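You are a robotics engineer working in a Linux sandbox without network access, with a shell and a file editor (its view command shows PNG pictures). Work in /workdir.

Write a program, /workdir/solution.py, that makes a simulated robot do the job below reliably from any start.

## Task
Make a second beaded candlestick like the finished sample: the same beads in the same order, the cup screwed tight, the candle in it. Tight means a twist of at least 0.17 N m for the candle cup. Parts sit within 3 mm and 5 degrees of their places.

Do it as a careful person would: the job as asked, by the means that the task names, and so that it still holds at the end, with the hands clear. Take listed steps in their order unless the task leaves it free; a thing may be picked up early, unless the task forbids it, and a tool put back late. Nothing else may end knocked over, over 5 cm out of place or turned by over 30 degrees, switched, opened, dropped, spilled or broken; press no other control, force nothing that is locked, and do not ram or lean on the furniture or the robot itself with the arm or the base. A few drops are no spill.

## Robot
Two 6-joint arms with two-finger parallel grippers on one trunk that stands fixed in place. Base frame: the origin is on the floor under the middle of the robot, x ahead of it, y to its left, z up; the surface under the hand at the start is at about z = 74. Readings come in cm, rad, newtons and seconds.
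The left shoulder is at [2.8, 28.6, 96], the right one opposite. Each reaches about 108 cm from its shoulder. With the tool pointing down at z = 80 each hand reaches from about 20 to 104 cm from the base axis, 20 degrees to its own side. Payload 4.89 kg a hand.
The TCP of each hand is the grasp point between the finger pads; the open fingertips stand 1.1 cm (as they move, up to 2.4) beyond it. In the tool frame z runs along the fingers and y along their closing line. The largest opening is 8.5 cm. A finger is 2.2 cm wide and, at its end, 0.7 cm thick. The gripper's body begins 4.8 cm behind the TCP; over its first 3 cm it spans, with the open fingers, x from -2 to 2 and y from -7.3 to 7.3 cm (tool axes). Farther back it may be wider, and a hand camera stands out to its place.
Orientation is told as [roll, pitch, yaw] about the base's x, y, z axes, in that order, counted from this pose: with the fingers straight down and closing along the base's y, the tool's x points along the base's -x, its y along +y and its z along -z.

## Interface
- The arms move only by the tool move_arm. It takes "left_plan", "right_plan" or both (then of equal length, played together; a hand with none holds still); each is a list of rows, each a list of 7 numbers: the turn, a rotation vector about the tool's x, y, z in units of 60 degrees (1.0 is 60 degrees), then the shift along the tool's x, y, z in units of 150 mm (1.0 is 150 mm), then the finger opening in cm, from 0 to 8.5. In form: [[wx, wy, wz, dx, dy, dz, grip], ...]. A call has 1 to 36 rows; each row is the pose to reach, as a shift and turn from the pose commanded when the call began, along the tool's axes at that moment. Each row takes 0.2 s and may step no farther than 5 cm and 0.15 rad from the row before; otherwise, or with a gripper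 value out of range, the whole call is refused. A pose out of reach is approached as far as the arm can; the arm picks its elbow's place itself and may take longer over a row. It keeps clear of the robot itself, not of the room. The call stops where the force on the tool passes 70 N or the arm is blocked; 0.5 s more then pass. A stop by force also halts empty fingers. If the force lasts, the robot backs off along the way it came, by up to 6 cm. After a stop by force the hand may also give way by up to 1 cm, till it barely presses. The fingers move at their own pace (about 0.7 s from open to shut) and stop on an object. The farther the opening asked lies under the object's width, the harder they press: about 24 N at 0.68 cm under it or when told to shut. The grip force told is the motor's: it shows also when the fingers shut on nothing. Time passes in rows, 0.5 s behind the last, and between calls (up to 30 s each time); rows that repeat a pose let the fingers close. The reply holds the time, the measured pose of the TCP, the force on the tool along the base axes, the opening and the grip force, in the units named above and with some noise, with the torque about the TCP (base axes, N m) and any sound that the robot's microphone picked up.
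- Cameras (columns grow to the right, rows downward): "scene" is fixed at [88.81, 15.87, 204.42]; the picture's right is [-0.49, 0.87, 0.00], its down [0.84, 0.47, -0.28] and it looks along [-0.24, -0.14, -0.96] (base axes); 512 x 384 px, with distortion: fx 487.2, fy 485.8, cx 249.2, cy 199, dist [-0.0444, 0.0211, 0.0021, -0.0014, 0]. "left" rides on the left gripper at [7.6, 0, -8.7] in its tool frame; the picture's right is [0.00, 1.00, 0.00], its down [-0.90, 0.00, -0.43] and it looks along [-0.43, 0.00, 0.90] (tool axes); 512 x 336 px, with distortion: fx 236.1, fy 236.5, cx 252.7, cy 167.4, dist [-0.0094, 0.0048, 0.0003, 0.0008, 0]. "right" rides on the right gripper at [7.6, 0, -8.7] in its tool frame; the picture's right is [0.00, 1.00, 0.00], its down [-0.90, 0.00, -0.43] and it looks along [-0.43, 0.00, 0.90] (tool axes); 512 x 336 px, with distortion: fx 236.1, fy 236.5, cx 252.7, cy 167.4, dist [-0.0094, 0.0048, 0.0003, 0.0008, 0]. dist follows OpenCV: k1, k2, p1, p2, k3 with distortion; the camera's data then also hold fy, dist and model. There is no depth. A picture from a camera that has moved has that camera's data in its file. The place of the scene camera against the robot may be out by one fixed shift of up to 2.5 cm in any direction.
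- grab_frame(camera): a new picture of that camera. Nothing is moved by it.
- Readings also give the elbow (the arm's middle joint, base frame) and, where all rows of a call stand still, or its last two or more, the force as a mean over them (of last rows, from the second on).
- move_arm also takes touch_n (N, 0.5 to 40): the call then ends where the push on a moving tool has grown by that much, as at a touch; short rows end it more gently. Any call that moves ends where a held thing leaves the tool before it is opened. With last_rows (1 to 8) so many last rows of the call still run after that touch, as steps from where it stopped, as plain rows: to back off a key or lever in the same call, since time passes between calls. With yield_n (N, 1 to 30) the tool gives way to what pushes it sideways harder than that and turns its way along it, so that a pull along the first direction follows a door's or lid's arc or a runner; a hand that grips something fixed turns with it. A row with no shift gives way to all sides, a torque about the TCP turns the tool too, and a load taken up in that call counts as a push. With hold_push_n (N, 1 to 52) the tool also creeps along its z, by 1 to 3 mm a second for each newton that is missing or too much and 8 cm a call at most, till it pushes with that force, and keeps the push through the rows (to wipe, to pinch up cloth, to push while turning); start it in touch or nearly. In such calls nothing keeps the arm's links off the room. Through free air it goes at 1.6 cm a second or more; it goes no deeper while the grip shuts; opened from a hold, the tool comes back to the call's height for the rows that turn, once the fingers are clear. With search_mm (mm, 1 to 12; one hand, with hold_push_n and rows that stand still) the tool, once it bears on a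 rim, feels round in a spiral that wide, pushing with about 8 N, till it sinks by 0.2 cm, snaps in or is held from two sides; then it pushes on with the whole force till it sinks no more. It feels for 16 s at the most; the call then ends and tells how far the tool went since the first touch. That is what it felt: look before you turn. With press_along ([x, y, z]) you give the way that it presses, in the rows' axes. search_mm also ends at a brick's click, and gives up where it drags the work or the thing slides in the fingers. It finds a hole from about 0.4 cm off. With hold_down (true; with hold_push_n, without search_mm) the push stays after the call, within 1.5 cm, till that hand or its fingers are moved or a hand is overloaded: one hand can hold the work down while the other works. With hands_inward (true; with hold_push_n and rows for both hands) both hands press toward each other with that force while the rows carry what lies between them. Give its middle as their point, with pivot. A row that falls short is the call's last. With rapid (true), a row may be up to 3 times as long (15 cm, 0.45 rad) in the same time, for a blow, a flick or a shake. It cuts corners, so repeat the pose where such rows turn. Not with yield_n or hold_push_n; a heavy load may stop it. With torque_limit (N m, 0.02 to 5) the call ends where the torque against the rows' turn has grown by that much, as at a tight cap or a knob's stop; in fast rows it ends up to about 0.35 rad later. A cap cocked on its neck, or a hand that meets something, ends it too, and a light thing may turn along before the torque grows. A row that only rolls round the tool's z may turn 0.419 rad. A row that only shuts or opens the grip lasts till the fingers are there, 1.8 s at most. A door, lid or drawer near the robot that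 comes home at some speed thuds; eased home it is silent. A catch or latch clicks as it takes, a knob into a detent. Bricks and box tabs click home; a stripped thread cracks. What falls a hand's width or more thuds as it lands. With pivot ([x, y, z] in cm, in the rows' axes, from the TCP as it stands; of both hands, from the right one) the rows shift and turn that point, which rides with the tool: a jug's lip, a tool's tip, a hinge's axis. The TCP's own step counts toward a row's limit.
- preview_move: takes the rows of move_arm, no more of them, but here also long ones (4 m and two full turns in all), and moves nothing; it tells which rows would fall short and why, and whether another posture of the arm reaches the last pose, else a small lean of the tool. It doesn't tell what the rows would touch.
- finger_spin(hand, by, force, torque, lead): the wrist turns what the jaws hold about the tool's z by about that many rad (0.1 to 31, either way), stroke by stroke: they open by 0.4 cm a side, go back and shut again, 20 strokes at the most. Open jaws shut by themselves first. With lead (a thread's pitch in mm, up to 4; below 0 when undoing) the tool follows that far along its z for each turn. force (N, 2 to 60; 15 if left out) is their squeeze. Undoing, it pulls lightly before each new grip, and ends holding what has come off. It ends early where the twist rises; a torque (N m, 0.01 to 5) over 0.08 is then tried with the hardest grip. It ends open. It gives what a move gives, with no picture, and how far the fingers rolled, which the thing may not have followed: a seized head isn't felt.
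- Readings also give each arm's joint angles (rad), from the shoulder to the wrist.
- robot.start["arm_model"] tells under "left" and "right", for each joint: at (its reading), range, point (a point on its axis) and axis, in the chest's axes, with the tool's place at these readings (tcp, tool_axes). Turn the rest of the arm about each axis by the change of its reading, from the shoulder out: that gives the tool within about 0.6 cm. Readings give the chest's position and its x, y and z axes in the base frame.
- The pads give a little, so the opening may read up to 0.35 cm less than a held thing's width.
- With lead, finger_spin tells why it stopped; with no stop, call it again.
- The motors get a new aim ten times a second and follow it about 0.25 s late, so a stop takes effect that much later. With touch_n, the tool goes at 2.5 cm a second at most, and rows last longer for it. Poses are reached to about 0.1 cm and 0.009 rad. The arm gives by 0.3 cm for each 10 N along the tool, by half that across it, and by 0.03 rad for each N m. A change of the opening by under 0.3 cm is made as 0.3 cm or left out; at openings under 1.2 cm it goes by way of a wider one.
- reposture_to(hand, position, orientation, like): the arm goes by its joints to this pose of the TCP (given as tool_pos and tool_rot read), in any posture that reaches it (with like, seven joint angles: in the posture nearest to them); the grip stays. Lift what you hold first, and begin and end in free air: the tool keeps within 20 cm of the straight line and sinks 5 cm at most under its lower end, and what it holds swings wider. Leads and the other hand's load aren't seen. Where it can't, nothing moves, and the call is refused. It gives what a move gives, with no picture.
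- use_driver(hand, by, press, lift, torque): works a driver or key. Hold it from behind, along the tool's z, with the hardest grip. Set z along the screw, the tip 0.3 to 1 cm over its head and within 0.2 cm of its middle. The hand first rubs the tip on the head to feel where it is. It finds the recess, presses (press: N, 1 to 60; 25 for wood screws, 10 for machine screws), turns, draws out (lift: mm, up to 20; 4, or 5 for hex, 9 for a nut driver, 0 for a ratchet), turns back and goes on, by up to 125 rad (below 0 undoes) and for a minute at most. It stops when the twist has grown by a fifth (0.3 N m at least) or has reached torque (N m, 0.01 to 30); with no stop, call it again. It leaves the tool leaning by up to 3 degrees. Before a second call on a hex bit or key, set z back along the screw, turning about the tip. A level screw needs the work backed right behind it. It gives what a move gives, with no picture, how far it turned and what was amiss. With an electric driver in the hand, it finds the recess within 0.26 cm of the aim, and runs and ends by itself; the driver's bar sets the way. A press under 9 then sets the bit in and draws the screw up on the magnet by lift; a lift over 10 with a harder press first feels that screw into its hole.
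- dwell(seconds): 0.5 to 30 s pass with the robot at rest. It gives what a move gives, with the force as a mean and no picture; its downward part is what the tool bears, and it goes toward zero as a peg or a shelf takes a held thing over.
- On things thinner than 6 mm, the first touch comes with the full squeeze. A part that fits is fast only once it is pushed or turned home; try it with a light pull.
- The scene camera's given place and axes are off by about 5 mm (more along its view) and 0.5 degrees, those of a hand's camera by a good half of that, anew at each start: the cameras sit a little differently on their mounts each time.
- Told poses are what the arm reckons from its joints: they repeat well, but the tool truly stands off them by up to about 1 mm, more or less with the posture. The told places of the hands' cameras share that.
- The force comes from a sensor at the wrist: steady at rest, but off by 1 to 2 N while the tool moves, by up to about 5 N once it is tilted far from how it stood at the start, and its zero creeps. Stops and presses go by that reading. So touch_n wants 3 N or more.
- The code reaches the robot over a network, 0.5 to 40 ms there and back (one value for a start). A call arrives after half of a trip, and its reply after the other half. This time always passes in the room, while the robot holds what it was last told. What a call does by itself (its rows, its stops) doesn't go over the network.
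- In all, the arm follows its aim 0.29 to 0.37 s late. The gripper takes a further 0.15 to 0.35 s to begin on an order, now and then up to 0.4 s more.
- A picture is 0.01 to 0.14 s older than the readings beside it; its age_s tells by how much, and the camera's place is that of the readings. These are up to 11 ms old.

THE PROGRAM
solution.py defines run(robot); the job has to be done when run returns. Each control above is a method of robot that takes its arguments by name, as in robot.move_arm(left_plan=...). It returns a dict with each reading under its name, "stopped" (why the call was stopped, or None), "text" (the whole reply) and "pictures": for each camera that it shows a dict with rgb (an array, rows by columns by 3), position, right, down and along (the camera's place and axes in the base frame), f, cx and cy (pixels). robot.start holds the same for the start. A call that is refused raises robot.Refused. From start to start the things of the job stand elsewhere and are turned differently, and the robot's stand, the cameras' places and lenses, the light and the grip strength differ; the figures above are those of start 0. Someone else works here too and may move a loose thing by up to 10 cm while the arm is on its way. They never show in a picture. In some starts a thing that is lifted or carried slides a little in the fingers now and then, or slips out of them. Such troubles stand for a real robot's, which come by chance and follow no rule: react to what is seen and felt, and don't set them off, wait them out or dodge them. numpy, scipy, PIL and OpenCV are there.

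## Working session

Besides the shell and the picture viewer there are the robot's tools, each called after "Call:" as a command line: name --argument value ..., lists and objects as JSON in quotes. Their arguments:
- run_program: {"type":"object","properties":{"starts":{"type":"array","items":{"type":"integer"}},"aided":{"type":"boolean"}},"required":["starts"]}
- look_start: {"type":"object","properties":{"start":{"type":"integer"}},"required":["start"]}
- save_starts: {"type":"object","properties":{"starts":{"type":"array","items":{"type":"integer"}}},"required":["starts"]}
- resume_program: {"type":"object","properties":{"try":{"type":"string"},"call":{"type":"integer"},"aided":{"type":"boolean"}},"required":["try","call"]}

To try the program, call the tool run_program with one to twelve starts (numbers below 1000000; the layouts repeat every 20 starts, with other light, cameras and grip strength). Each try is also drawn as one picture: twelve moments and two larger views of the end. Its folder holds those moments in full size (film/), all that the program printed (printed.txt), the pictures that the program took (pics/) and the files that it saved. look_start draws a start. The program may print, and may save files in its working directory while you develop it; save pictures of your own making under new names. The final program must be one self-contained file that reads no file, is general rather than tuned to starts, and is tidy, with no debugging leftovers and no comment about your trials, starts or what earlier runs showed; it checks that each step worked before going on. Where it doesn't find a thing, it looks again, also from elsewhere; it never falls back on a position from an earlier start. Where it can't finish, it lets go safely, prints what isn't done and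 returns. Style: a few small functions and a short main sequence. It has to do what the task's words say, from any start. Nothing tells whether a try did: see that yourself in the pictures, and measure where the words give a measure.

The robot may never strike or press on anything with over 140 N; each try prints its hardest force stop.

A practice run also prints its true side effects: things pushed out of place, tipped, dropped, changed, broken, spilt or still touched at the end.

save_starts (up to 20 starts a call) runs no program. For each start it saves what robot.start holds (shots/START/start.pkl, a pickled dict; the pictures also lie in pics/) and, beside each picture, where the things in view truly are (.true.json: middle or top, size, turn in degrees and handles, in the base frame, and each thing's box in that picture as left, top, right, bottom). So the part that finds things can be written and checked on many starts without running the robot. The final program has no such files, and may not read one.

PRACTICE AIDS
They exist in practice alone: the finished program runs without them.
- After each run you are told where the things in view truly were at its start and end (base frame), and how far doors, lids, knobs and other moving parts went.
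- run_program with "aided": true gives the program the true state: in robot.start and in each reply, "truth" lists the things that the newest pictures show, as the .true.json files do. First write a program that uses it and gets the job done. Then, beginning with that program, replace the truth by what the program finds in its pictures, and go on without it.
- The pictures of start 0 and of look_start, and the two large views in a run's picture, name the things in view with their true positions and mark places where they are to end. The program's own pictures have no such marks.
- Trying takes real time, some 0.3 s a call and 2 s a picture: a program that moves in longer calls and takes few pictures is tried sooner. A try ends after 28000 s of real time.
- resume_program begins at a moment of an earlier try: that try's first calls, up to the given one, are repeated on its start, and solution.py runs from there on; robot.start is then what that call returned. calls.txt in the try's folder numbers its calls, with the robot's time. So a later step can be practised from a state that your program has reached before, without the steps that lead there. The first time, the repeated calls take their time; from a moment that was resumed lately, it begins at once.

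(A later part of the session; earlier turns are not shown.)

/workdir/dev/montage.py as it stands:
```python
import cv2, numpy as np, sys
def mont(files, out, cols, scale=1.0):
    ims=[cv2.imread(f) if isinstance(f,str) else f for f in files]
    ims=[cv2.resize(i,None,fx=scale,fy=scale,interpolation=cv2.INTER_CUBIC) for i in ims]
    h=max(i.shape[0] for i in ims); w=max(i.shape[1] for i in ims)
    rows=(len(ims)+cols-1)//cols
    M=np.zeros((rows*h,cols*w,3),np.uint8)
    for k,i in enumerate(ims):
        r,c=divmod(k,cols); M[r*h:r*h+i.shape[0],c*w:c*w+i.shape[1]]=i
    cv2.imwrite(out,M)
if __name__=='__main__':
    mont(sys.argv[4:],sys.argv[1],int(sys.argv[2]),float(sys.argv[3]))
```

```bash
cd /workdir; for d in $(ls -d runs/*|tail -2); do ls -l --time-style=full-iso $d/printed.txt; cut -c1-500 $d/printed.txt| sed 's/stopped in row/SR/; s/the force on the tool changed.*//; s/ T \[[^]]*\]//'; done
```

```text
-rw-r--r-- 1 agent agent 2418 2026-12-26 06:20:24.783757659 +0000 runs/004_start3/printed.txt
go [ 60  40 108] err [-0.04  0.01  0.01] [-0.002  0.     0.   ] F [-0.2, -0.6, 0.3] w 8.52 t 1.9  
go [ 59.6 -15.  106. ] err [0.01 0.04 0.01] [-0.002 -0.002 -0.   ] F [-0.1, -1.0, -0.4] w 5.04 t 2.9  
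   TRUE candle cup [[59.6, -15.0, 76.4], 22.0, 0]
go [ 64.6 -15.   84.4] err [-0.01  0.03 -0.04] [0.    0.002 0.   ] F [-0.5, -0.4, 0.8] w 5.04 t 4.8  
go [ 59.6 -15.   81.4] err [ 0.01  0.   -0.03] [ 0.    -0.002  0.   ] F [1.1, -0.9, 0.8] w 5.01 t 5.9  
go [ 59.6  -15.    78.62] err [0.04 0.02 0.02] [0. 0. 0.] F [-0.5, -1.3, 1.0] w 5.04 t 7.7  
go [ 59.6  -15.    78.62] err [0.04 0.02 0.03] [0. 0. 0.] F [-0.3, -1.3, 1.1] w 2.89 t 9.8  
go [ 59.6  -15.   100.62] err [-0.06 -0.05 -0.04] [0.    0.002 0.   ] F [0.3, 0.1, -0.4] w 2.89 t 11.7  
   TRUE bare candlestick foot [[67.2, -1.1, 83.3], -68.0, 0]
go [67.2  -1.1  99.62] err [-0.02  0.03  0.03] [0. 0. 0.] F [0.0, -0.9, -0.5] w 2.89 t 14.1  
go [67.2  -1.1  97.02] err [0.02 0.05 0.1 ] [0. 0. 0.] F [0.4, -0.8, 0.0] w 2.89 t 14.9  
go [67.2  -1.1  95.62] err [-0.02 -0.01  0.96] [-0.002  0.     0.   ] F [-0.5, -2.4, 1.2] w 2.89 t 17.0  SR 7 (right hand): 
   TRUE candle cup [[67.2, -1.1, 93.9], 20.0, 0]
   TRUE bare candlestick foot [[67.2, -1.1, 83.3], -68.0, 0]
    ['clock: 25.2', 'right_tool_pos: [67.19, -1.09, 96.45]', 'right_tool_rot: [0.0, -0.002, -1.499]', 'right_force: [-0.1, -0.1, 0.6]', 'right_mean force: [0.44, -0.69, 1.0]', 'right_torque: [0.0, -0.01, 0.0]', 'right_grip_width: 4.39', 'right_grasp_force: 0.0', 'fingers rolled: 1.501', 'strokes: 2']
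   TRUE candle cup [[67.2, -1.1, 93.8], -66.0, 0]
   TRUE bare candlestick foot [[67.2, -1.1, 83.3], -68.0, 0]
    ['clock: 54.1', 'right_tool_pos: [67.19, -1.13, 96.35]', 'right_tool_rot: [0.004, -0.002, -1.513]', 'right_force: [0.7, -0.9, 1.1]', 'right_mean force: [0.71, -0.75, 1.23]', 'right_torque: [0.13, 0.09, -0.02]', 'right_grip_width: 4.39', 'right_grasp_force: 0.1', 'fingers rolled: 6.301', 'strokes: 3']
   TRUE candle cup [[67.2, -1.1, 93.7], -66.0, 0]
   TRUE bare candlestick foot [[67.2, -1.1, 83.3], -68.0, 0]
-rw-r--r-- 1 agent agent 4548 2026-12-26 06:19:45.980605031 +0000 runs/004_start5/printed.txt
go [ 60  40 108] err [-0.02  0.01 -0.02] [0. 0. 0.] F [-0.2, -0.1, 0.0] w 8.51 t 1.7  
go [ 57.5  -7.  106. ] err [-0.01 -0.09  0.02] [0. 0. 0.] F [0.2, 0.1, -0.2] w 5.04 t 3.9  
go [ 60.   0. 100.] err [-0.02  0.02 -0.02] [0. 0. 0.] F [-0.2, -0.3, -0.4] w 5.04 t 6.1  
go [ 60.   0. 100.] err [ 0.   -0.01  0.  ] [0. 0. 0.] F [0.0, -0.4, -0.4] w 5.04 t 7.0  
go [ 60.   0. 100.] err [-0.01 -0.01 -0.01] [0. 0. 0.] F [0.0, -0.2, -0.7] w 5.04 t 7.9  
go [ 60.   0. 100.] err [-0.01 -0.01 -0.01] [0. 0. 0.] F [0.1, -0.2, -0.4] w 5.04 t 8.8  
go [ 60.13  -0.13 100.64] err [ 0.01  0.   -0.01] [0. 0. 0.] F [-0.1, -0.2, -0.3] w 5.04 t 9.7  
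go [ 60.23  -0.67 101.  ] err [0.02 0.02 0.02] [0. 0. 0.] F [0.3, -0.1, -0.3] w 5.04 t 10.6  
go [ 61.53   0.28 100.3 ] err [-0.    0.02  0.02] [-0.002  0.002  0.   ] F [-0.4, 0.2, 0.1] w 5.04 t 11.5  
go [ 60.27  -0.34 100.34] err [-0.07  0.    0.04] [0. 0. 0.] F [0.2, 0.1, -0.2] w 5.04 t 12.4  
go [57.94 -0.56 99.09] err [-0.06  0.03  0.02] [0. 0. 0.] F [0.2, -0.1, -0.3] w 5.04 t 13.2  
go [57.21 -1.11 98.78] err [ 0.02 -0.02  0.  ] [0. 0. 0.] F [0.2, 0.4, -0.2] w 5.04 t 14.1  
go [ 5.762e+01 -6.000e-02  9.865e+01] err [-0.01 -0.01  0.01] [-0.002  0.     0.   ] F [-0.2, -0.3, -0.1] w 5.04 t 15.0  
go [58.99 -0.73 99.  ] err [-0.   -0.05  0.01] [0.    0.002 0.   ] F [0.0, 0.1, -0.3] w 5.04 t 15.9  
small
go [59.04 -0.72 98.96] err [-0.05 -0.06  0.05] [0. 0. 0.] F [-0.2, 0.1, -0.1] w 5.04 t 16.8  
go [58.99 -0.75 98.97] err [ 0.   -0.03  0.05] [0. 0. 0.] F [-0.1, 0.1, -0.4] w 5.04 t 17.7  
go [58.94 -0.76 98.97] err [-0.04 -0.03 -0.08] [0. 0. 0.] F [-0.5, 0.5, -0.3] w 5.04 t 18.6  
go [58.97 -0.75 98.98] err [ 0.02 -0.02  0.05] [-0.002  0.002  0.   ] F [-0.2, 0.2, -0.4] w 5.04 t 19.5  
go [58.93 -0.75 99.02] err [-0.02 -0.06 -0.02] [0. 0. 0.] F [0.0, -0.1, -0.2] w 5.04 t 20.4  
go [59.01 -0.82 99.1 ] err [-0.01  0.07  0.01] [-0.002  0.002  0.   ] F [0.1, 0.0, -0.2] w 5.04 t 21.3  
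go [59.07 -0.78 99.11] err [-0.07  0.03 -0.  ] [0. 0. 0.] F [0.1, -0.4, -0.3] w 5.04 t 22.2  
go [59.06 -0.71 99.21] err [ 0.   -0.03 -0.02] [-0.002  0.002  0.   ] F [-0.4, -0.6, -0.3] w 5.04 t 23.1  
hold
go [60.86  0.61 99.57] err [-0.05 -0.04  0.03] [0. 0. 0.] F [-0.4, -0.2, -0.7] w 5.04 t 24.8  
go [ 59.65   0.61 100.22] err [ 0.01  0.02 -0.  ] [0. 0. 0.] F [0.7, 0.1, -0.7] w 5.04 t 26.4  
go [ 58.36   1.   100.65] err [ 0.01  0.03 -0.  ] [0. 0. 0.] F [0.3, -0.1, -0.2] w 5.04 t 28.1  
go [59.06 -0.18 99.99] err [-0.01  0.03 -0.  ] [-0.002  0.     0.   ] F [0.3, 0.2, -0.1] w 5.04 t 29.8  
go [ 58.62  -1.35 101.73] err [0.01 0.02 0.01] [-0.002  0.     0.   ] F [0.2, 0.4, -0.3] w 5.04 t 31.5  
go [ 58.13  -1.02 101.47] err [-0.06  0.    0.02] [0. 0. 0.] F [0.3, 0.3, -0.1] w 5.04 t 33.2  
steps
go [ 58.13  -1.02 101.17] err [-0.05 -0.01  0.03] [-0.002  0.002  0.   ] F [0.3, 0.0, 0.0] w 5.04 t 34.3  
go [ 58.13  -1.02 100.87] err [-0.02  0.01  0.01] [0. 0. 0.] F [0.0, -0.1, -0.2] w 5.04 t 35.4  
go [ 58.13  -1.02 100.57] err [-0.04  0.01  0.01] [0. 0. 0.] F [0.1, -0.2, -0.2] w 5.04 t 36.5  
go [ 58.13  -1.02 100.27] err [-0.04 -0.02  0.02] [0. 0. 0.] F [0.1, -0.5, 0.1] w 5.04 t 37.6  
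go [58.13 -1.02 99.97] err [-0.03 -0.02 -0.01] [-0.002  0.002  0.   ] F [0.5, -0.2, -0.2] w 5.04 t 38.6  
go [58.13 -1.02 99.67] err [-0.02 -0.02 -0.  ] [-0.002  0.002  0.   ] F [0.5, 0.3, 0.2] w 5.04 t 39.7  
go [58.13 -1.02 99.37] err [-0.03 -0.01  0.01] [0. 0. 0.] F [0.2, -0.2, 0.2] w 5.04 t 40.8  
go [58.13 -1.02 99.07] err [-0.03 -0.01 -0.01] [0. 0. 0.] F [0.0, -0.1, 0.0] w 5.04 t 41.9  
go [58.13 -1.02 98.77] err [-0.02  0.01  0.01] [0. 0. 0.] F [0.2, 0.3, 0.1] w 5.04 t 43.0  
go [58.13 -1.02 98.47] err [-0.02 -0.02 -0.  ] [-0.002  0.002  0.   ] F [0.1, 0.0, -0.2] w 5.04 t 44.1  
```

```bash
cd /workdir
python3 - <<'E'
import pickle,numpy as np
np.set_printoptions(precision=2,suppress=True,linewidth=200)
for s in range(20):
    st=pickle.load(open(f'shots/{s}/start.pkl','rb'))
    p=st['pictures']['left']
    print(s,np.array(st['left_joint angles']),np.array(st['right_joint angles']),st['left_tool_rot'],st['right_tool_rot'],p['f'],p['cx'],p['cy'],p['dist'][:2],st['pictures']['right']['f'])
E
```

```text
0 [0.24 0.34 0.   1.38 1.73 1.57 0.24] [-0.12 -0.1   0.    1.86  1.76  1.57 -0.11] [0.0, 0.0, 0.0] [0.0, 0.0, 0.0] 236.1 252.7 167.4 [-0.01  0.  ] 236.1
1 [-0.74 -0.06  0.    1.91  1.85  1.57 -0.74] [0.52 0.4  0.   1.3  1.7  1.57 0.52] [0.0, 0.0, 0.0] [0.0, -0.002, 0.0] 236.1 252.7 167.4 [-0.01  0.  ] 236.1
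2 [0.1  0.15 0.   1.61 1.76 1.57 0.1 ] [0.03 0.23 0.   1.53 1.75 1.57 0.03] [0.0, 0.0, 0.0] [0.0, 0.0, 0.0] 236.1 252.7 167.4 [-0.01  0.  ] 236.1
3 [0.16 0.02 0.   1.78 1.8  1.57 0.17] [0.19 0.28 0.   1.53 1.8  1.57 0.19] [0.002, 0.0, 0.0] [0.0, 0.0, 0.0] 236.1 252.7 167.4 [-0.01  0.  ] 236.1
4 [-0.39 -0.35  0.    2.12  1.77  1.57 -0.39] [0.39 0.26 0.   1.53 1.78 1.57 0.39] [0.0, 0.0, 0.0] [0.002, 0.0, 0.0] 236.1 252.7 167.4 [-0.01  0.  ] 236.1
5 [-0.13 -0.03  0.    1.77  1.74  1.57 -0.13] [0.21 0.07 0.   1.72 1.78 1.57 0.21] [0.0, 0.0, 0.0] [0.0, 0.002, 0.0] 236.1 252.7 167.4 [-0.01  0.  ] 236.1
6 [0.04 0.15 0.   1.71 1.85 1.57 0.04] [-0.03  0.15  0.    1.54  1.69  1.57 -0.03] [0.0, 0.002, 0.0] [0.001, -0.002, -0.002] 236.1 252.7 167.4 [-0.01  0.  ] 236.1
7 [0.15 0.11 0.   1.74 1.85 1.57 0.15] [-0.08  0.17  0.    1.55  1.72  1.57 -0.08] [0.0, 0.0, 0.0] [0.0, 0.0, 0.0] 236.1 252.7 167.4 [-0.01  0.  ] 236.1
8 [-1.54  0.11  0.    1.87  1.98  1.57 -1.54] [0.55 0.43 0.   1.28 1.72 1.57 0.55] [0.0, 0.0, 0.0] [0.0, -0.002, 0.0] 236.1 252.7 167.4 [-0.01  0.  ] 236.1
9 [-0.06  0.03  0.    1.69  1.72  1.57 -0.06] [0.13 0.2  0.   1.55 1.76 1.57 0.13] [0.0, 0.0, 0.0] [0.002, 0.0, 0.0] 236.1 252.7 167.4 [-0.01  0.  ] 236.1
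10 [-0.17  0.29  0.    1.63  1.93  1.57 -0.17] [0.24 0.28 0.   1.6  1.88 1.57 0.24] [0.0, -0.002, -0.002] [0.0, 0.0, 0.0] 236.1 252.7 167.4 [-0.01  0.  ] 236.1
11 [-0.4   0.12  0.    1.63  1.74  1.57 -0.4 ] [0.35 0.21 0.   1.53 1.73 1.57 0.35] [0.0, 0.0, 0.0] [0.0, 0.0, -0.002] 236.1 252.7 167.4 [-0.01  0.  ] 236.1
12 [-0.01  0.05  0.    1.73  1.78  1.57 -0.01] [0.11 0.24 0.   1.53 1.78 1.57 0.11] [0.0, 0.0, 0.0] [0.0, -0.002, 0.002] 236.1 252.7 167.4 [-0.01  0.  ] 236.1
13 [-0.05  0.42  0.    1.45  1.87  1.57 -0.04] [0.06 0.25 0.   1.64 1.88 1.57 0.06] [0.0, 0.0, 0.0] [0.0, 0.0, 0.0] 236.1 252.7 167.4 [-0.01  0.  ] 236.1
14 [0.23 0.29 0.   1.48 1.77 1.57 0.23] [0.02 0.03 0.   1.84 1.87 1.57 0.02] [0.0, -0.002, -0.002] [0.0, 0.0, 0.0] 236.1 252.7 167.4 [-0.01  0.  ] 236.1
15 [0.3  0.15 0.   1.62 1.78 1.57 0.29] [-0.09  0.19  0.    1.54  1.74  1.57 -0.09] [0.0, 0.0, 0.0] [0.0, 0.0, 0.0] 236.1 252.7 167.4 [-0.01  0.  ] 236.1
16 [0.01 0.04 0.   1.7  1.74 1.57 0.01] [ 0.15 -0.01  0.    1.77  1.76  1.57  0.15] [0.0, 0.0, 0.0] [0.0, 0.0, 0.0] 236.1 252.7 167.4 [-0.01  0.  ] 236.1
17 [-0.01  0.28  0.    1.49  1.77  1.57 -0.01] [0.19 0.04 0.   1.71 1.74 1.57 0.19] [0.0, 0.0, 0.0] [0.0, 0.0, 0.0] 236.1 252.7 167.4 [-0.01  0.  ] 236.1
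18 [0.01 0.03 0.   1.85 1.88 1.57 0.01] [0.31 0.15 0.   1.55 1.7  1.57 0.31] [0.0, 0.0, 0.0] [0.004, 0.0, -0.002] 236.1 252.7 167.4 [-0.01  0.  ] 236.1
19 [0.17 0.4  0.   1.4  1.8  1.57 0.17] [-0.22  0.11  0.    1.71  1.82  1.57 -0.22] [0.0, 0.0, 0.0] [0.0, 0.0, 0.0] 236.1 252.7 167.4 [-0.01  0.  ] 236.1
```

```bash
cd /workdir; mkdir -p src; cat > src/10_base.py <<'E'
import cv2
import numpy as np
from numpy.linalg import norm
from scipy.spatial.transform import Rotation

UP = np.array([0.0, 0.0, 1.0])
TOOL_DOWN = np.diag([-1.0, 1.0, -1.0])
OPEN = 8.5
TABLE = 74.0


class Failed(Exception):
    """A step that could not be done."""


def unit(v):
    return v / (norm(v, axis=-1, keepdims=True) + 1e-12)


def turn(rotvec):
    return Rotation.from_rotvec(rotvec).as_matrix()


def rotvec(matrix):
    return Rotation.from_matrix(matrix).as_rotvec()


def dot(a, b):
    return (a * b).sum(-1)


def frame(axis):
    """A rotation whose z is the given axis."""
    x = unit(np.cross([0, 1, 0] if abs(axis[1]) < 0.9 else [1, 0, 0], axis))
    return np.stack([x, np.cross(axis, x), axis], 1)


def circle(count):
    angle = np.arange(count) * 2 * np.pi / count
    return np.stack([np.cos(angle), np.sin(angle), 0 * angle], 1)

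E
cat > src/40_arm.py <<'E'

# ---------------------------------------------------------------- arms

def finger_reach(opening):
    """How far the fingertips stand beyond the TCP; they swing on an arc."""
    return 1.1 + 5.7 * (np.sqrt(1 - (opening / 11.43 - 0.1045) ** 2) - 0.768)


def hand_balls(opening):
    """Balls (x, y, z, radius) in the tool frame that cover the hand; the first twelve are the fingers."""
    half, tip = opening / 2, finger_reach(opening)
    fingers = [(x, s * (half + r), tip - back, r + 0.1) for s in (-1, 1) for x in (-0.6, 0.6)
               for back, r in ((0.5, 0.4), (1.5, 0.65), (2.8, 0.7))]
    links = [(0, s * y, z, r) for s in (-1, 1)
             for y, z, r in ((half + 1.8, tip - 5, 1.6), (half / 2 + 4, -4.6, 1.9), (5.2, -7, 2.1), (2, -7.6, 2.4))]
    wrist = [(0, 0, z, 4.2) for z in (-12, -16, -20, -24, -27.5)]
    return np.array(fingers + links + wrist + [(8.3, 0, -10, 2.1), (5.5, 0, -11.6, 1), (-4, 0, -10, 2.7)])


def gap_to(balls, obstacles):
    """Least gap between balls (..., n, 4) and upright cylinders (x, y, radius, top)."""
    side = norm(balls[..., None, :2] - obstacles[:, :2], axis=-1) - obstacles[:, 2]
    over = balls[..., 2:3] - obstacles[:, 3]
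    gap = np.hypot(np.maximum(side, 0), np.maximum(over, 0)) + np.minimum(np.maximum(side, over), 0)
    return (gap - balls[..., 3:]).min((-1, -2))


class Arm:
    """Kinematics, clearance and moves of one arm. pos and rot are the pose that it was last told."""

    def __init__(self, robot, name):
        self.robot, self.name, self.side = robot, name, 1 if name == "left" else -1
        model = robot.start["arm_model"][name]
        point = np.array(model["point"] + [model["tcp"]]) + robot.start["chest position"]
        self.base, self.limits = point[0], np.array(model["range"])[[0, 1, 3, 4, 5, 6]]
        self.across = (point[[1, 4, 5]] - point[0]) @ model["axis"][1]
        links = point[[3, 4, 6, 7]] - point[[1, 3, 5, 6]]
        self.upper, self.fore, self.knuckle, self.tool = norm(np.cross(links, model["axis"][1]), axis=1)
        self.opening, self.load = OPEN, np.zeros((0, 4))
        self.take(robot.start, stopped=True)

    def take(self, reply, stopped):
        """Note a reply. After a stop the arm's aim is where it stands."""
        self.reply = reply
        pos = np.array(reply[self.name + "_tool_pos"], float)
        rot = Rotation.from_euler("xyz", reply[self.name + "_tool_rot"]).as_matrix() @ TOOL_DOWN
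        self.measured = pos, rot
        share = 1 if stopped else 0.15
        if stopped:
            self.pos, self.rot = pos, rot
        self.pos = self.pos + share * (pos - self.pos)
        self.rot = turn(share * rotvec(rot @ self.rot.T)) @ self.rot

    def reading(self, what):
        return np.array(self.reply[f"{self.name}_{what}"])

    def joints(self, pos, rot):
        """Joint angles for tool poses, with the elbow up; NaN where out of reach or near a limit."""
        x, z = rot[..., 0], rot[..., 2]
        wrist = pos - self.tool * z - self.base
        with np.errstate(invalid="ignore"):
            azimuth = np.arctan2(wrist[..., 1], wrist[..., 0]) - np.arcsin(self.across[2] / norm(wrist[..., :2], axis=-1))
            out = np.stack([np.cos(azimuth), np.sin(azimuth), 0 * azimuth], -1)
            across = np.cross(UP, out)
            knuckle = unit(np.cross(z, across))
            wrist = wrist - self.knuckle * knuckle
            far, high = dot(wrist, out), wrist[..., 2]
            elbow = np.arccos((far ** 2 + high ** 2 - self.upper ** 2 - self.fore ** 2) / (2 * self.upper * self.fore))
        shoulder = np.arctan2(far, high) - np.arctan2(self.fore * np.sin(elbow), self.upper + self.fore * np.cos(elbow))
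        q = np.stack([-self.side * azimuth, shoulder, elbow,
                      shoulder + elbow + np.arctan2(knuckle[..., 2], dot(knuckle, out)),
                      np.arccos(np.clip(-self.side * dot(z, across), -1, 1)),
                      -self.side * np.arctan2(dot(np.cross(x, knuckle), z), -dot(x, knuckle))], -1)
        good = ((q > self.limits[:, 0] + 0.08) & (q < self.limits[:, 1] - 0.08)).all(-1)
        return np.where((good & (elbow > 0.2) & (np.sin(q[..., 4]) > 0.35))[..., None], q, np.nan)

    def links(self, q):
        """Tool positions, tool rotations and balls that cover the arm, for rows of joint angles."""
        q = q.T[..., None]
        out = np.concatenate([np.cos(q[0]), -self.side * np.sin(q[0]), 0 * q[0]], 1)
        across = np.cross(UP, out)

        def leaning(angle):
            return np.sin(angle) * out + np.cos(angle) * UP

        elbow = self.base + self.upper * leaning(q[1])
        wrist = elbow + self.fore * leaning(q[1] + q[2])
        knuckle = leaning(q[1] + q[2] - q[3] + np.pi / 2)
        z = np.sin(q[4]) * np.cross(across, knuckle) - self.side * np.cos(q[4]) * across
        x = -np.cos(q[5]) * knuckle + self.side * np.sin(q[5]) * np.cross(z, knuckle)
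        upper, fore, hand = (across * a for a in self.across)
        centres = [self.base + upper + t * (elbow - self.base) for t in (0.5, 0.75, 1)]
        centres += [elbow + fore + t * (wrist - elbow) for t in np.linspace(0, 1, 8)]
        centres += [wrist + fore + t * (hand - fore) for t in (-0.25, 0.5)]
        centres += [wrist + hand + t * knuckle for t in (-2, 2, 6)]
        radii = np.broadcast_to(np.array([7] * 4 + [5] * 8 + [4.4] * 4)[:, None], (len(x), 16, 1))
        return (wrist + hand + self.knuckle * knuckle + self.tool * z, np.stack([x, np.cross(z, x), z], -1),
                np.concatenate([np.stack(centres, 1), radii], -1))

    def clearance(self, q, obstacles, opening=None):
        """Least gap of arm, hand and load to the obstacles; behind the fingers also to the table and the trunk."""
        pos, rot, arm = self.links(q)
        local = np.concatenate([self.load, hand_balls(self.opening if opening is None else opening)])
        hand = np.repeat(local[None], len(q), 0)
        hand[..., :3] = pos[:, None] + local[:, :3] @ rot.transpose(0, 2, 1)
        balls = np.concatenate([hand, arm], 1)
        body = balls[:, len(self.load) + 12:]
        floor = (body[..., 2] - body[..., 3]).min(1) - TABLE - 1.0
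        trunk = (np.maximum(hand[..., 0] - 23, hand[..., 2] - 92) - hand[..., 3]).min(1)
        return np.minimum(gap_to(balls, obstacles), np.minimum(floor, trunk))

    def rate(self, pos, rot, obstacles, opening=None, margin=1.0):
        """Cost of each pose, from the way there and the lack of room; infinite if it can't be taken."""
        q = self.joints(pos, rot)
        cost, good = np.full(len(q), np.inf), np.isfinite(q[:, 0])
        if good.any():
            gap = self.clearance(q[good], obstacles, opening)
            cramped = np.maximum(0, 1 - gap / (margin + 2)) + np.maximum(0, 0.5 - q[good, 2])
            way = np.abs(q[good] - self.angles()).max(1)
            cost[good] = np.where(gap > margin, 0.3 * way + cramped + 0.1 * np.abs(q[good, 5]), np.inf)
        return cost

    def angles(self):
        return self.reading("joint angles")[[0, 1, 3, 4, 5, 6]]

    def follow(self, positions, rotations, **options):
        """Go through the poses, one for each row. Tells whether the last one was reached without a stop."""
        while len(positions):
            turns = rotvec(self.rot.T @ rotations[:36])
            count = np.argmax(np.append(norm(turns, axis=1) > 2.9, True))
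            rows = [[*(w / np.radians(60)), *((p - self.pos) @ self.rot / 15), self.opening]
                    for w, p in zip(turns[:count], positions)]
            reply = self.robot.move_arm(**{self.name + "_plan": np.array(rows).tolist()}, **options)
            self.pos, self.rot = positions[count - 1], rotations[count - 1]
            stopped = bool(reply["stopped"]) or norm(reply[self.name + "_tool_pos"] - self.pos) > 0.6
            self.take(reply, stopped)
            if stopped:
                return False
            positions, rotations = positions[count:], rotations[count:]
        return True

    def line(self, pos, rot=None, step=2.5, hold=0, **options):
        """Move the TCP straight, in rows of at most step."""
        swing = np.zeros(3) if rot is None else rotvec(rot @ self.rot.T)
        count = int(max(norm(pos - self.pos) / step, norm(swing) / 0.12)) + 1
        share = np.minimum(np.arange(1, count + hold + 1) / count, 1)[:, None]
        return self.follow(self.pos + share * (pos - self.pos), turn(share * swing) @ self.rot, **options)

    def grip(self, opening):
        self.opening = opening
        self.line(self.pos)
        return float(self.reading("grip_width"))

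    def route(self, goal, obstacles):
        """Joint angles, row by row, of the shortest clear way, raised at either end as far as needed."""
        start = self.joints(self.pos, self.rot)
        start = start if np.isfinite(start[0]) else self.angles()
        ends = np.array([start, goal])
        span = norm((self.links(ends)[0] - self.base)[:, :2], axis=1) - self.knuckle
        raised = np.array([0, -1, 0, -1, 0, 0]) / span[:, None]
        best, best_gap = None, -np.inf
        wanted = min(2.0, self.clearance(ends, obstacles).min() - 0.1)
        lifts = (0, 4, 9, 15, 23, 33)
        for first, last in sorted(((a, b) for a in lifts for b in lifts), key=sum):
            corners = [start, start + first * raised[0], goal + last * raised[1], goal]
            path = np.concatenate([np.linspace(a, b, 60) for a, b in zip(corners, corners[1:])])
            pos, rot, _ = self.links(path)
            steps = np.maximum(norm(np.diff(pos, axis=0), axis=1) / 4.2,
                               norm(rotvec(rot[1:] @ rot[:-1].transpose(0, 2, 1)), axis=1) / 0.135)
            done = np.append(0, np.cumsum(steps + 1e-9))
            marks = np.linspace(0, done[-1], 2 * int(done[-1] + 1) + 1)[1:]
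            path = np.stack([np.interp(marks, done, angle) for angle in path.T], 1)
            gap = self.clearance(path, obstacles).min()
            if gap > best_gap:
                best, best_gap = path[1::2], gap
            if gap >= wanted:
                break
        if best_gap < min(wanted, 0.5):
            raise Failed(f"no clear way for the {self.name} arm")
        return best

    def travel(self, pos, rot, obstacles, opening=None):
        """Go to a pose through free air."""
        goal = self.joints(pos, rot)
        if not np.isfinite(goal[0]):
            raise Failed(f"a pose is out of the {self.name} arm's reach")
        self.opening = self.opening if opening is None else opening
        if not self.follow(*self.links(self.route(goal, obstacles))[:2]):
            raise Failed(f"the {self.name} arm was stopped on its way")

E
cat > dev/t_kin.py <<'E'
import pickle,sys
exec(open('src/10_base.py').read()+open('src/40_arm.py').read())
np.set_printoptions(precision=3,suppress=True,linewidth=200)
class R: pass
r=R(); r.start=pickle.load(open('shots/0/start.pkl','rb'))
A={n:Arm(r,n) for n in('left','right')}
for a in A.values(): print(a.across,a.upper,a.fore,a.knuckle,a.tool)
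for l in pickle.load(open('runs/002_start0/log.pkl','rb'))[::2]+pickle.load(open('runs/003_start3/log.pkl','rb'))[-1:]:
  for n in ('left','right'):
    if n!=l['cam'] and l['tag']!='other': continue
    a=A[n]; a.take(l['read'],True); q=a.joints(a.pos,a.rot); p,Rm,_=a.links(q[None])
    print(n,q-a.angles(),p[0]-a.pos,np.abs(Rm[0]-a.rot).max().round(6))
rng=np.random.default_rng(0)
for a in A.values():
    q=rng.uniform([-1,-.3,.5,.5,.5,-2.9],[1,1,2,3,2.6,2.9],(1000,6)); p,Rm,_=a.links(q); print(np.nanmax(np.abs(a.joints(p,Rm)-q)),np.isnan(a.joints(p,Rm)[:,0]).mean())
E
python3 dev/t_kin.py
```

```text
[-13.798  -0.698 -13.395] 42.50279724698192 39.19531910803087 14.14351776380177 14.209688568766412
[13.8    0.702 13.395] 42.50366326954939 39.1950557788866 14.145458978507923 14.200433519382416
right [-0.    -0.025  0.304  0.278 -0.001 -0.   ] [ 0.  0. -0.] 0.0
right [-0.045  0.227 -0.033  0.203 -0.029 -0.038] [0. 0. 0.] 0.0
right [-0.001  0.201  0.129  0.328  0.    -0.001] [ 0.  0. -0.] 0.0
right [ 0.01   0.34  -0.06   0.281  0.004  0.008] [ 0. -0.  0.] 0.0
right [ 0.001  0.102  0.201  0.303 -0.    -0.001] [0. 0. 0.] 0.0
left [ 0.001 -0.071  0.413  0.341 -0.     0.001] [ 0. -0.  0.] 0.0
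left [-0.     0.076  0.215  0.292  0.    -0.001] [ 0. -0.  0.] 0.0
right [0.154 0.107 0.136 0.448 0.033 0.256] [0. 0. 0.] 0.0
0.7231336595478941 0.001
0.9594057994009997 0.002
```

```bash
cd /workdir; python3 - <<'E'
s=open('src/40_arm.py').read()
s=s.replace('''        links = point[[3, 4, 6, 7]] - point[[1, 3, 5, 6]]
        self.upper, self.fore, self.knuckle, self.tool = norm(np.cross(links, model["axis"][1]), axis=1)
''','''        self.upper, self.fore = norm(np.cross(point[[3, 4]] - point[[1, 3]], model["axis"][1]), axis=1)
        self.knuckle, self.tool = np.abs(np.array(model["axis"][5:]) @ (point[7] - point[5]))
''')
open('src/40_arm.py','w').write(s)
E
sed -i 's/print(np.nanmax(np.abs(a.joints(p,Rm)-q))/print(np.nanpercentile(np.abs(a.joints(p,Rm)-q).max(1),[50,99])/' dev/t_kin.py; python3 dev/t_kin.py
```

```text
[-13.798  -0.698 -13.395] 42.50279724698192 39.19531910803087 9.999719999999995 24.20708700000001
[13.8    0.702 13.395] 42.50366326954939 39.1950557788866 9.99923 24.20767500000001
right [-0.     0.001 -0.002 -0.001 -0.001 -0.   ] [ 0.  0. -0.] 0.0
right [-0.001  0.    -0.001 -0.001 -0.002 -0.002] [0. 0. 0.] 0.0
right [-0.001  0.001 -0.002 -0.002  0.    -0.001] [ 0.  0. -0.] 0.0
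right [ 0.001  0.001  0.     0.002 -0.001  0.001] [ 0. -0.  0.] 0.0
right [ 0.002  0.    -0.    -0.    -0.    -0.   ] [0. 0. 0.] 0.0
left [ 0.001 -0.001  0.002  0.    -0.     0.001] [ 0. -0.  0.] 0.0
left [-0.    -0.001  0.001  0.001  0.    -0.001] [ 0. -0.  0.] 0.0
right [ 0.001 -0.     0.001 -0.     0.001  0.002] [0. 0. 0.] 0.0
[0. 0.] 0.0
[0. 0.] 0.002
```

```bash
cd /workdir; cat > dev/collect.py <<'E'
import pickle
LEANS = [(0, 0, 0)] + [np.radians(a) * d for a, n in ((15, 8), (30, 12), (45, 12)) for d in circle(n)]
STANCES = np.array([turn(l) @ turn(UP * np.radians(y)) @ TOOL_DOWN for l in LEANS for y in range(0, 360, 15)])
def run(robot):
    A={n:Arm(robot,n) for n in('left','right')}; log=[]
    T={t['name']:t for t in robot.start['truth']}
    def obst():
        o=[]
        for n,t in T.items():
            x,y,z=t['centre']
            if 'board' in n: continue
            if 'candlestick' in n: o+=[(x,y,5.1,76.4),(x,y,1.9 if 'sample' in n else .4,t['foot_top_z'][1])]
            else: o.append((x,y,t['size'][0]/2,z+t['size'][2]/2))
        return np.array(o)
    def snap(a,tag):
        r=robot.grab_frame(camera=a.name)
        for t in r['truth']: T[t['name']]=t
        log.append(dict(tag=tag,cam=a.name,pic=dict(r['pictures'][a.name]),truth=r['truth'],pose=a.measured,w=float(a.reading('grip_width'))))
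    def look(a,tag,p,local,want=None,w=1.0):
        pos=p-STANCES@np.array(local,float)
        c=a.rate(pos,STANCES,obst(),margin=0.8)
        c+= 3*np.arccos(-STANCES[:,2,2].clip(-1,1)) if want is None else 3*norm(rotvec(STANCES@want.T),axis=1)
        k=np.argmin(c)
        if not np.isfinite(c[k]): print('no view',tag); return
        try: a.travel(pos[k],STANCES[k],obst()); snap(a,tag)
        except Failed as e: print(tag,e)
    foot=np.array(T['bare candlestick foot']['centre'])
    def park(a):
        az=np.arctan2(*(foot-a.base)[1::-1])+a.side*np.radians(50)
        a.travel(a.base+[44*np.cos(az),44*np.sin(az),16],turn(UP*az)@TOOL_DOWN,obst())
    park(A['left']); park(A['right'])
    r=robot.grab_frame(camera='scene'); log.append(dict(tag='scene',cam='scene',pic=dict(r['pictures']['scene']),truth=r['truth']))
    for t in r['truth']: T[t['name']]=t
    for n,a in A.items():
        b=np.array(T['beige bead board' if n=='left' else 'grey bead board']['centre'])
        look(a,'survey',b,[-2,0,33])
        tip=foot+[0,0,9.3]
        for yaw,pitch in ((0,0),(60,0),(-60,0),(0,-30),(0,25)):
            look(a,'foot',tip,[0,0,4.5],turn(UP*np.radians(yaw))@turn([0,-np.radians(pitch),0])@TOOL_DOWN)
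        names=['teal round bead','small yellow bead','pink disc bead','small orange bead','white disc bead'] if n=='left' else ['black disc bead','white barrel bead','purple round bead','candle cup','candle']
        for m in names:
            for local in ([7.6,0,8],[0,0,5.5])+(([2,0,6],) if m in('candle cup','candle') else ()):
                c=np.array(T[m]['centre'])+([0,0,3] if m=='candle' else 0)
                look(a,m,c,local,turn(UP*np.radians(75))@TOOL_DOWN if local[0]==2 else None)
        if n=='right':
            s=np.array(T['finished sample candlestick']['centre'])
            for yaw in (0,-50):
                look(a,'sample',s+[0,0,-2],[-3,0,13],turn(UP*np.radians(yaw))@turn([0,-np.radians(30),0])@TOOL_DOWN)
        park(a)
    pickle.dump(log,open('log.pkl','wb'))
E
cat src/10_base.py src/40_arm.py dev/collect.py > solution.py
```

```text
(no output)
```

Call:
run_program --starts '[21,47,70,93]' --aided true

```text
start 21: the program ran to its end; ended at 85 s after 77 calls; force stops 0; side effects: none; picture: runs/005_start21/film.png
truly, at the start (base frame, cm): bare candlestick foot middle [41.9, 37.0, 83.3], turned -71.0 degrees; black disc bead middle [45.4, 21.6, 75.2], turned 95.0 degrees; teal round bead middle [40.2, 68.2, 75.2], turned 2.0 degrees; small yellow bead middle [31.1, 44.6, 74.9], turned 156.0 degrees; white barrel bead middle [45.5, 8.1, 75.2], turned -174.0 degrees; pink disc bead middle [48.7, 68.6, 74.6], turned -95.0 degrees; purple round bead middle [32.3, 25.4, 75.2], turned 92.0 degrees; small orange bead middle [55.0, 50.2, 75.5], turned -169.0 degrees; white disc bead middle [47.6, 58.4, 75.2], turned -78.0 degrees; candle middle [53.0, 15.1, 78.9], turned 95.0 degrees; candle cup middle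 [52.4, 22.2, 76.4], turned 95.0 degrees; small green bead middle [46.1, 14.4, 75.5], turned 95.0 degrees; red round bead middle [45.3, 52.1, 75.8], turned 95.0 degrees; beige bead board middle [45.0, 55.7, 74.6], turned -85.0 degrees; grey bead board middle [45.7, 18.0, 75.0], turned -85.0 degrees; finished sample candlestick middle [65.3, 25.7, 88.0], turned -102.0 degrees
truly, at the end (base frame, cm): bare candlestick foot middle [41.9, 37.0, 83.3], turned -71.0 degrees; black disc bead middle [45.4, 21.6, 75.2], turned 95.0 degrees; teal round bead middle [40.2, 68.2, 75.2], turned 2.0 degrees; small yellow bead middle [31.1, 44.6, 74.9], turned 156.0 degrees; white barrel bead middle [45.5, 8.1, 75.2], turned -174.0 degrees; pink disc bead middle [48.7, 68.6, 74.6], turned -95.0 degrees; purple round bead middle [32.3, 25.4, 75.2], turned 92.0 degrees; small orange bead middle [55.0, 50.2, 75.5], turned -169.0 degrees; white disc bead middle [47.6, 58.4, 75.2], turned -78.0 degrees; candle middle [53.0, 15.1, 78.9], turned 95.0 degrees; candle cup middle [52.4, 22.2, 76.4], turned 95.0 degrees; beige bead board middle [45.0, 55.7, 74.6], turned -85.0 degrees; red round bead middle [45.3, 52.1, 75.8], turned 95.0 degrees

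start 47: the program ran to its end; ended at 88 s after 77 calls; force stops 0; side effects: none; picture: runs/005_start47/film.png
truly, at the start (base frame, cm): bare candlestick foot middle [62.5, -1.8, 83.3], turned -117.0 degrees; black disc bead middle [53.1, -16.2, 75.2], turned 45.0 degrees; teal round bead middle [90.0, 3.0, 75.2], turned -106.0 degrees; small yellow bead middle [66.1, 18.1, 74.9], turned 104.0 degrees; white barrel bead middle [47.2, -32.0, 75.3], turned 63.0 degrees; pink disc bead middle [83.6, 21.1, 74.6], turned -67.0 degrees; purple round bead middle [49.0, -9.1, 75.8], turned -12.0 degrees; small orange bead middle [77.2, -6.4, 75.1], turned 5.0 degrees; white disc bead middle [94.0, 10.9, 74.6], turned -1.0 degrees; candle middle [53.0, -26.2, 78.9], turned 45.0 degrees; candle cup middle [60.5, -23.7, 76.4], turned 169.0 degrees; red round bead middle [75.9, 6.8, 75.8], turned 46.0 degrees; beige bead board middle [78.4, 9.4, 74.6], turned -134.0 degrees; finished sample candlestick middle [75.0, -28.2, 88.0], turned -158.0 degrees; small green bead middle [48.0, -21.3, 75.5], turned 45.0 degrees; grey bead board middle [50.6, -18.7, 75.0], turned -135.0 degrees
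truly, at the end (base frame, cm): bare candlestick foot middle [62.5, -1.8, 83.3], turned -117.0 degrees; black disc bead middle [53.1, -16.2, 75.2], turned 45.0 degrees; teal round bead middle [90.0, 3.0, 75.2], turned -106.0 degrees; small yellow bead middle [66.1, 18.1, 74.9], turned 104.0 degrees; white barrel bead middle [47.2, -32.0, 75.3], turned 63.0 degrees; pink disc bead middle [83.6, 21.1, 74.6], turned -67.0 degrees; purple round bead middle [49.0, -9.1, 75.8], turned -12.0 degrees; small orange bead middle [77.2, -6.4, 75.1], turned 5.0 degrees; white disc bead middle [94.0, 10.9, 74.6], turned -1.0 degrees; candle middle [53.0, -26.2, 78.9], turned 45.0 degrees; candle cup middle [60.5, -23.7, 76.4], turned 169.0 degrees

start 70: the program ran to its end; ended at 91 s after 77 calls; force stops 0; side effects: none; picture: runs/005_start70/film.png
truly, at the start (base frame, cm): bare candlestick foot middle [68.3, 11.4, 83.3], turned 6.0 degrees; black disc bead middle [56.6, 1.5, 75.2], turned 45.0 degrees; teal round bead middle [102.5, 21.0, 75.4], turned 38.0 degrees; small yellow bead middle [79.3, 12.1, 75.1], turned 92.0 degrees; white barrel bead middle [47.6, -11.0, 75.3], turned -1.0 degrees; pink disc bead middle [92.5, 30.6, 74.6], turned 163.0 degrees; purple round bead middle [54.5, 8.0, 75.8], turned -174.0 degrees; small orange bead middle [66.3, 30.0, 74.9], turned 168.0 degrees; white disc bead middle [84.1, 35.4, 75.2], turned 108.0 degrees; candle middle [56.5, -8.6, 78.9], turned 45.0 degrees; candle cup middle [64.3, -6.2, 76.4], turned 173.0 degrees; finished sample candlestick middle [75.6, -13.9, 88.0], turned -162.0 degrees; small green bead middle [51.5, -3.6, 75.5], turned 45.0 degrees; red round bead middle [80.4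, 24.6, 75.8], turned 41.0 degrees; grey bead board middle [54.1, -1.1, 75.0], turned -135.0 degrees; beige bead board middle [83.1, 27.0, 74.6], turned -139.0 degrees
truly, at the end (base frame, cm): bare candlestick foot middle [68.3, 11.4, 83.3], turned 6.0 degrees; black disc bead middle [56.6, 1.5, 75.2], turned 45.0 degrees; teal round bead middle [102.5, 21.0, 75.4], turned 38.0 degrees; small yellow bead middle [79.3, 12.1, 75.1], turned 92.0 degrees; white barrel bead middle [47.6, -11.0, 75.3], turned -1.0 degrees; pink disc bead middle [92.5, 30.6, 74.6], turned 163.0 degrees; purple round bead middle [54.5, 8.0, 75.8], turned -174.0 degrees; small orange bead middle [66.3, 30.0, 74.9], turned 168.0 degrees; white disc bead middle [84.1, 35.4, 75.2], turned 108.0 degrees; candle middle [56.5, -8.6, 78.9], turned 45.0 degrees; candle cup middle [64.3, -6.2, 76.4], turned 173.0 degrees

start 93: the program ran to its end; ended at 92 s after 77 calls; force stops 0; side effects: none; picture: runs/005_start93/film.png
truly, at the start (base frame, cm): bare candlestick foot middle [60.5, 1.0, 83.3], turned 16.0 degrees; black disc bead middle [50.1, -10.8, 75.2], turned 46.0 degrees; teal round bead middle [89.4, 13.6, 75.2], turned 83.0 degrees; small yellow bead middle [76.4, -0.4, 74.9], turned 140.0 degrees; white barrel bead middle [46.5, -26.2, 75.2], turned 136.0 degrees; pink disc bead middle [78.2, 17.9, 75.2], turned -34.0 degrees; purple round bead middle [45.1, -5.9, 75.8], turned 46.0 degrees; small orange bead middle [77.7, 5.6, 75.5], turned 45.0 degrees; white disc bead middle [68.9, 20.7, 75.2], turned 9.0 degrees; candle middle [50.2, -20.8, 78.9], turned 46.0 degrees; candle cup middle [62.9, -19.0, 75.8], turned 53.0 degrees; finished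 sample candlestick middle [70.2, -26.1, 88.0], turned -110.0 degrees; small green bead middle [45.1, -16.0, 75.5], turned 46.0 degrees; grey bead board middle [47.6, -13.4, 75.0], turned -134.0 degrees; red round bead middle [72.8, 10.5, 75.8], turned 45.0 degrees; beige bead board middle [75.3, 13.1, 74.6], turned -135.0 degrees
truly, at the end (base frame, cm): bare candlestick foot middle [60.5, 1.0, 83.3], turned 16.0 degrees; black disc bead middle [50.1, -10.8, 75.2], turned 46.0 degrees; teal round bead middle [89.4, 13.6, 75.2], turned 83.0 degrees; small yellow bead middle [76.4, -0.4, 74.9], turned 140.0 degrees; white barrel bead middle [46.5, -26.2, 75.2], turned 136.0 degrees; pink disc bead middle [78.2, 17.9, 75.2], turned -34.0 degrees; purple round bead middle [45.1, -5.9, 75.8], turned 46.0 degrees; small orange bead middle [77.7, 5.6, 75.5], turned 45.0 degrees; white disc bead middle [68.9, 20.7, 75.2], turned 9.0 degrees; candle middle [50.2, -20.8, 78.9], turned 46.0 degrees; candle cup middle [62.9, -19.0, 75.8], turned 53.0 degrees
```

```bash
cd /workdir; ls -l --time-style=full-iso runs/005*/printed.txt; cat runs/005*/printed.txt
```

```text
-rw-r--r-- 1 agent agent 0 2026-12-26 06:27:38.511089236 +0000 runs/005_start21/printed.txt
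-rw-r--r-- 1 agent agent 0 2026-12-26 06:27:37.885886423 +0000 runs/005_start47/printed.txt
-rw-r--r-- 1 agent agent 0 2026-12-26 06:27:39.209377664 +0000 runs/005_start70/printed.txt
-rw-r--r-- 1 agent agent 0 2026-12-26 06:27:38.112738040 +0000 runs/005_start93/printed.txt
```

```bash
cd /workdir
cat > src/20_view.py <<'E'

# ---------------------------------------------------------------- pictures

class View:
    """A picture with its camera. axes has the picture's right, down and viewing direction as columns."""

    def __init__(self, picture):
        self.rgb = np.asarray(picture["rgb"], np.float32)
        self.eye = np.array(picture["position"], float)
        self.axes = np.array([picture["right"], picture["down"], picture["along"]], float).T
        self.focal = np.array([picture["f"], picture.get("fy", picture["f"])])
        self.middle = np.array([picture["cx"], picture["cy"]])
        self.dist = np.array(picture.get("dist", np.zeros(5)), float)

    def pixels(self, points):
        local = (points - self.eye) @ self.axes
        x, y = np.moveaxis(local[..., :2] / np.maximum(local[..., 2:], 0.5), -1, 0)
        k1, k2, p1, p2, k3 = self.dist
        r = np.minimum(x * x + y * y, 2.5)
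        gain = 1 + r * (k1 + r * (k2 + r * k3)) + 2 * (p1 * y + p2 * x)
        return np.stack([x * gain + p2 * r, y * gain + p1 * r], -1) * self.focal + self.middle

    def shows(self, pixels, border=2):
        return ((pixels >= border) & (pixels < np.array(self.rgb.shape[1::-1]) - 1 - border)).all(-1)

    def sample(self, pixels, image=None):
        flat = pixels.reshape(-1, pixels.shape[-2], 2).astype(np.float32)
        found = cv2.remap(self.rgb if image is None else image, flat, None, cv2.INTER_LINEAR,
                          borderMode=cv2.BORDER_REPLICATE)
        return found.reshape(pixels.shape[:-1] + found.shape[2:])

E
cat > dev/common.py <<'E'
import pickle,sys,glob,json,time
sys.path.insert(0,'/workdir/dev')
from montage import mont
for f in sorted(glob.glob('/workdir/src/*.py')): exec(compile(open(f).read(),f,'exec'))
np.set_printoptions(precision=3,suppress=True,linewidth=200)
def crop(v,p,half=40,scale=3,lines=None):
    c=v.pixels(np.array(p,float)); x0,y0=(c-half).round().astype(int)
    M=np.array([[scale,0,(0.5-x0)*scale-.5],[0,scale,(0.5-y0)*scale-.5]],float)
    im=cv2.warpAffine(v.rgb[...,::-1].clip(0,255).astype(np.uint8),M,(2*half*scale,2*half*scale),flags=cv2.INTER_CUBIC)
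    for pts,col in lines or []:
        for q in pts@M[:,:2].T+M[:,2]: cv2.circle(im,tuple((q*16).round().astype(int)),14,col,-1,cv2.LINE_AA,4)
    return im
E
cat > dev/t1.py <<'E'
from common import *
ims=[]
for s in (21,47,70,93):
    L=pickle.load(open(f'runs/005_start{s}/log.pkl','rb'))
    row=[];nf=0
    for l in L:
        T={t['name']:t for t in l['truth']}; v=View(l['pic'])
        if l['tag']=='candle cup': row.append(crop(v,T[l['tag']]['centre'],45,3))
        if l['tag']=='foot' and l['cam']=='right':
            if nf in(0,1,3): row.append(crop(v,np.array(T['bare candlestick foot']['centre'])+[0,0,8.5],22,6))
            nf+=1
    ims+=row
mont(ims,'view/a.png',6)
E
python3 dev/t1.py
```

```text
(no output)
```

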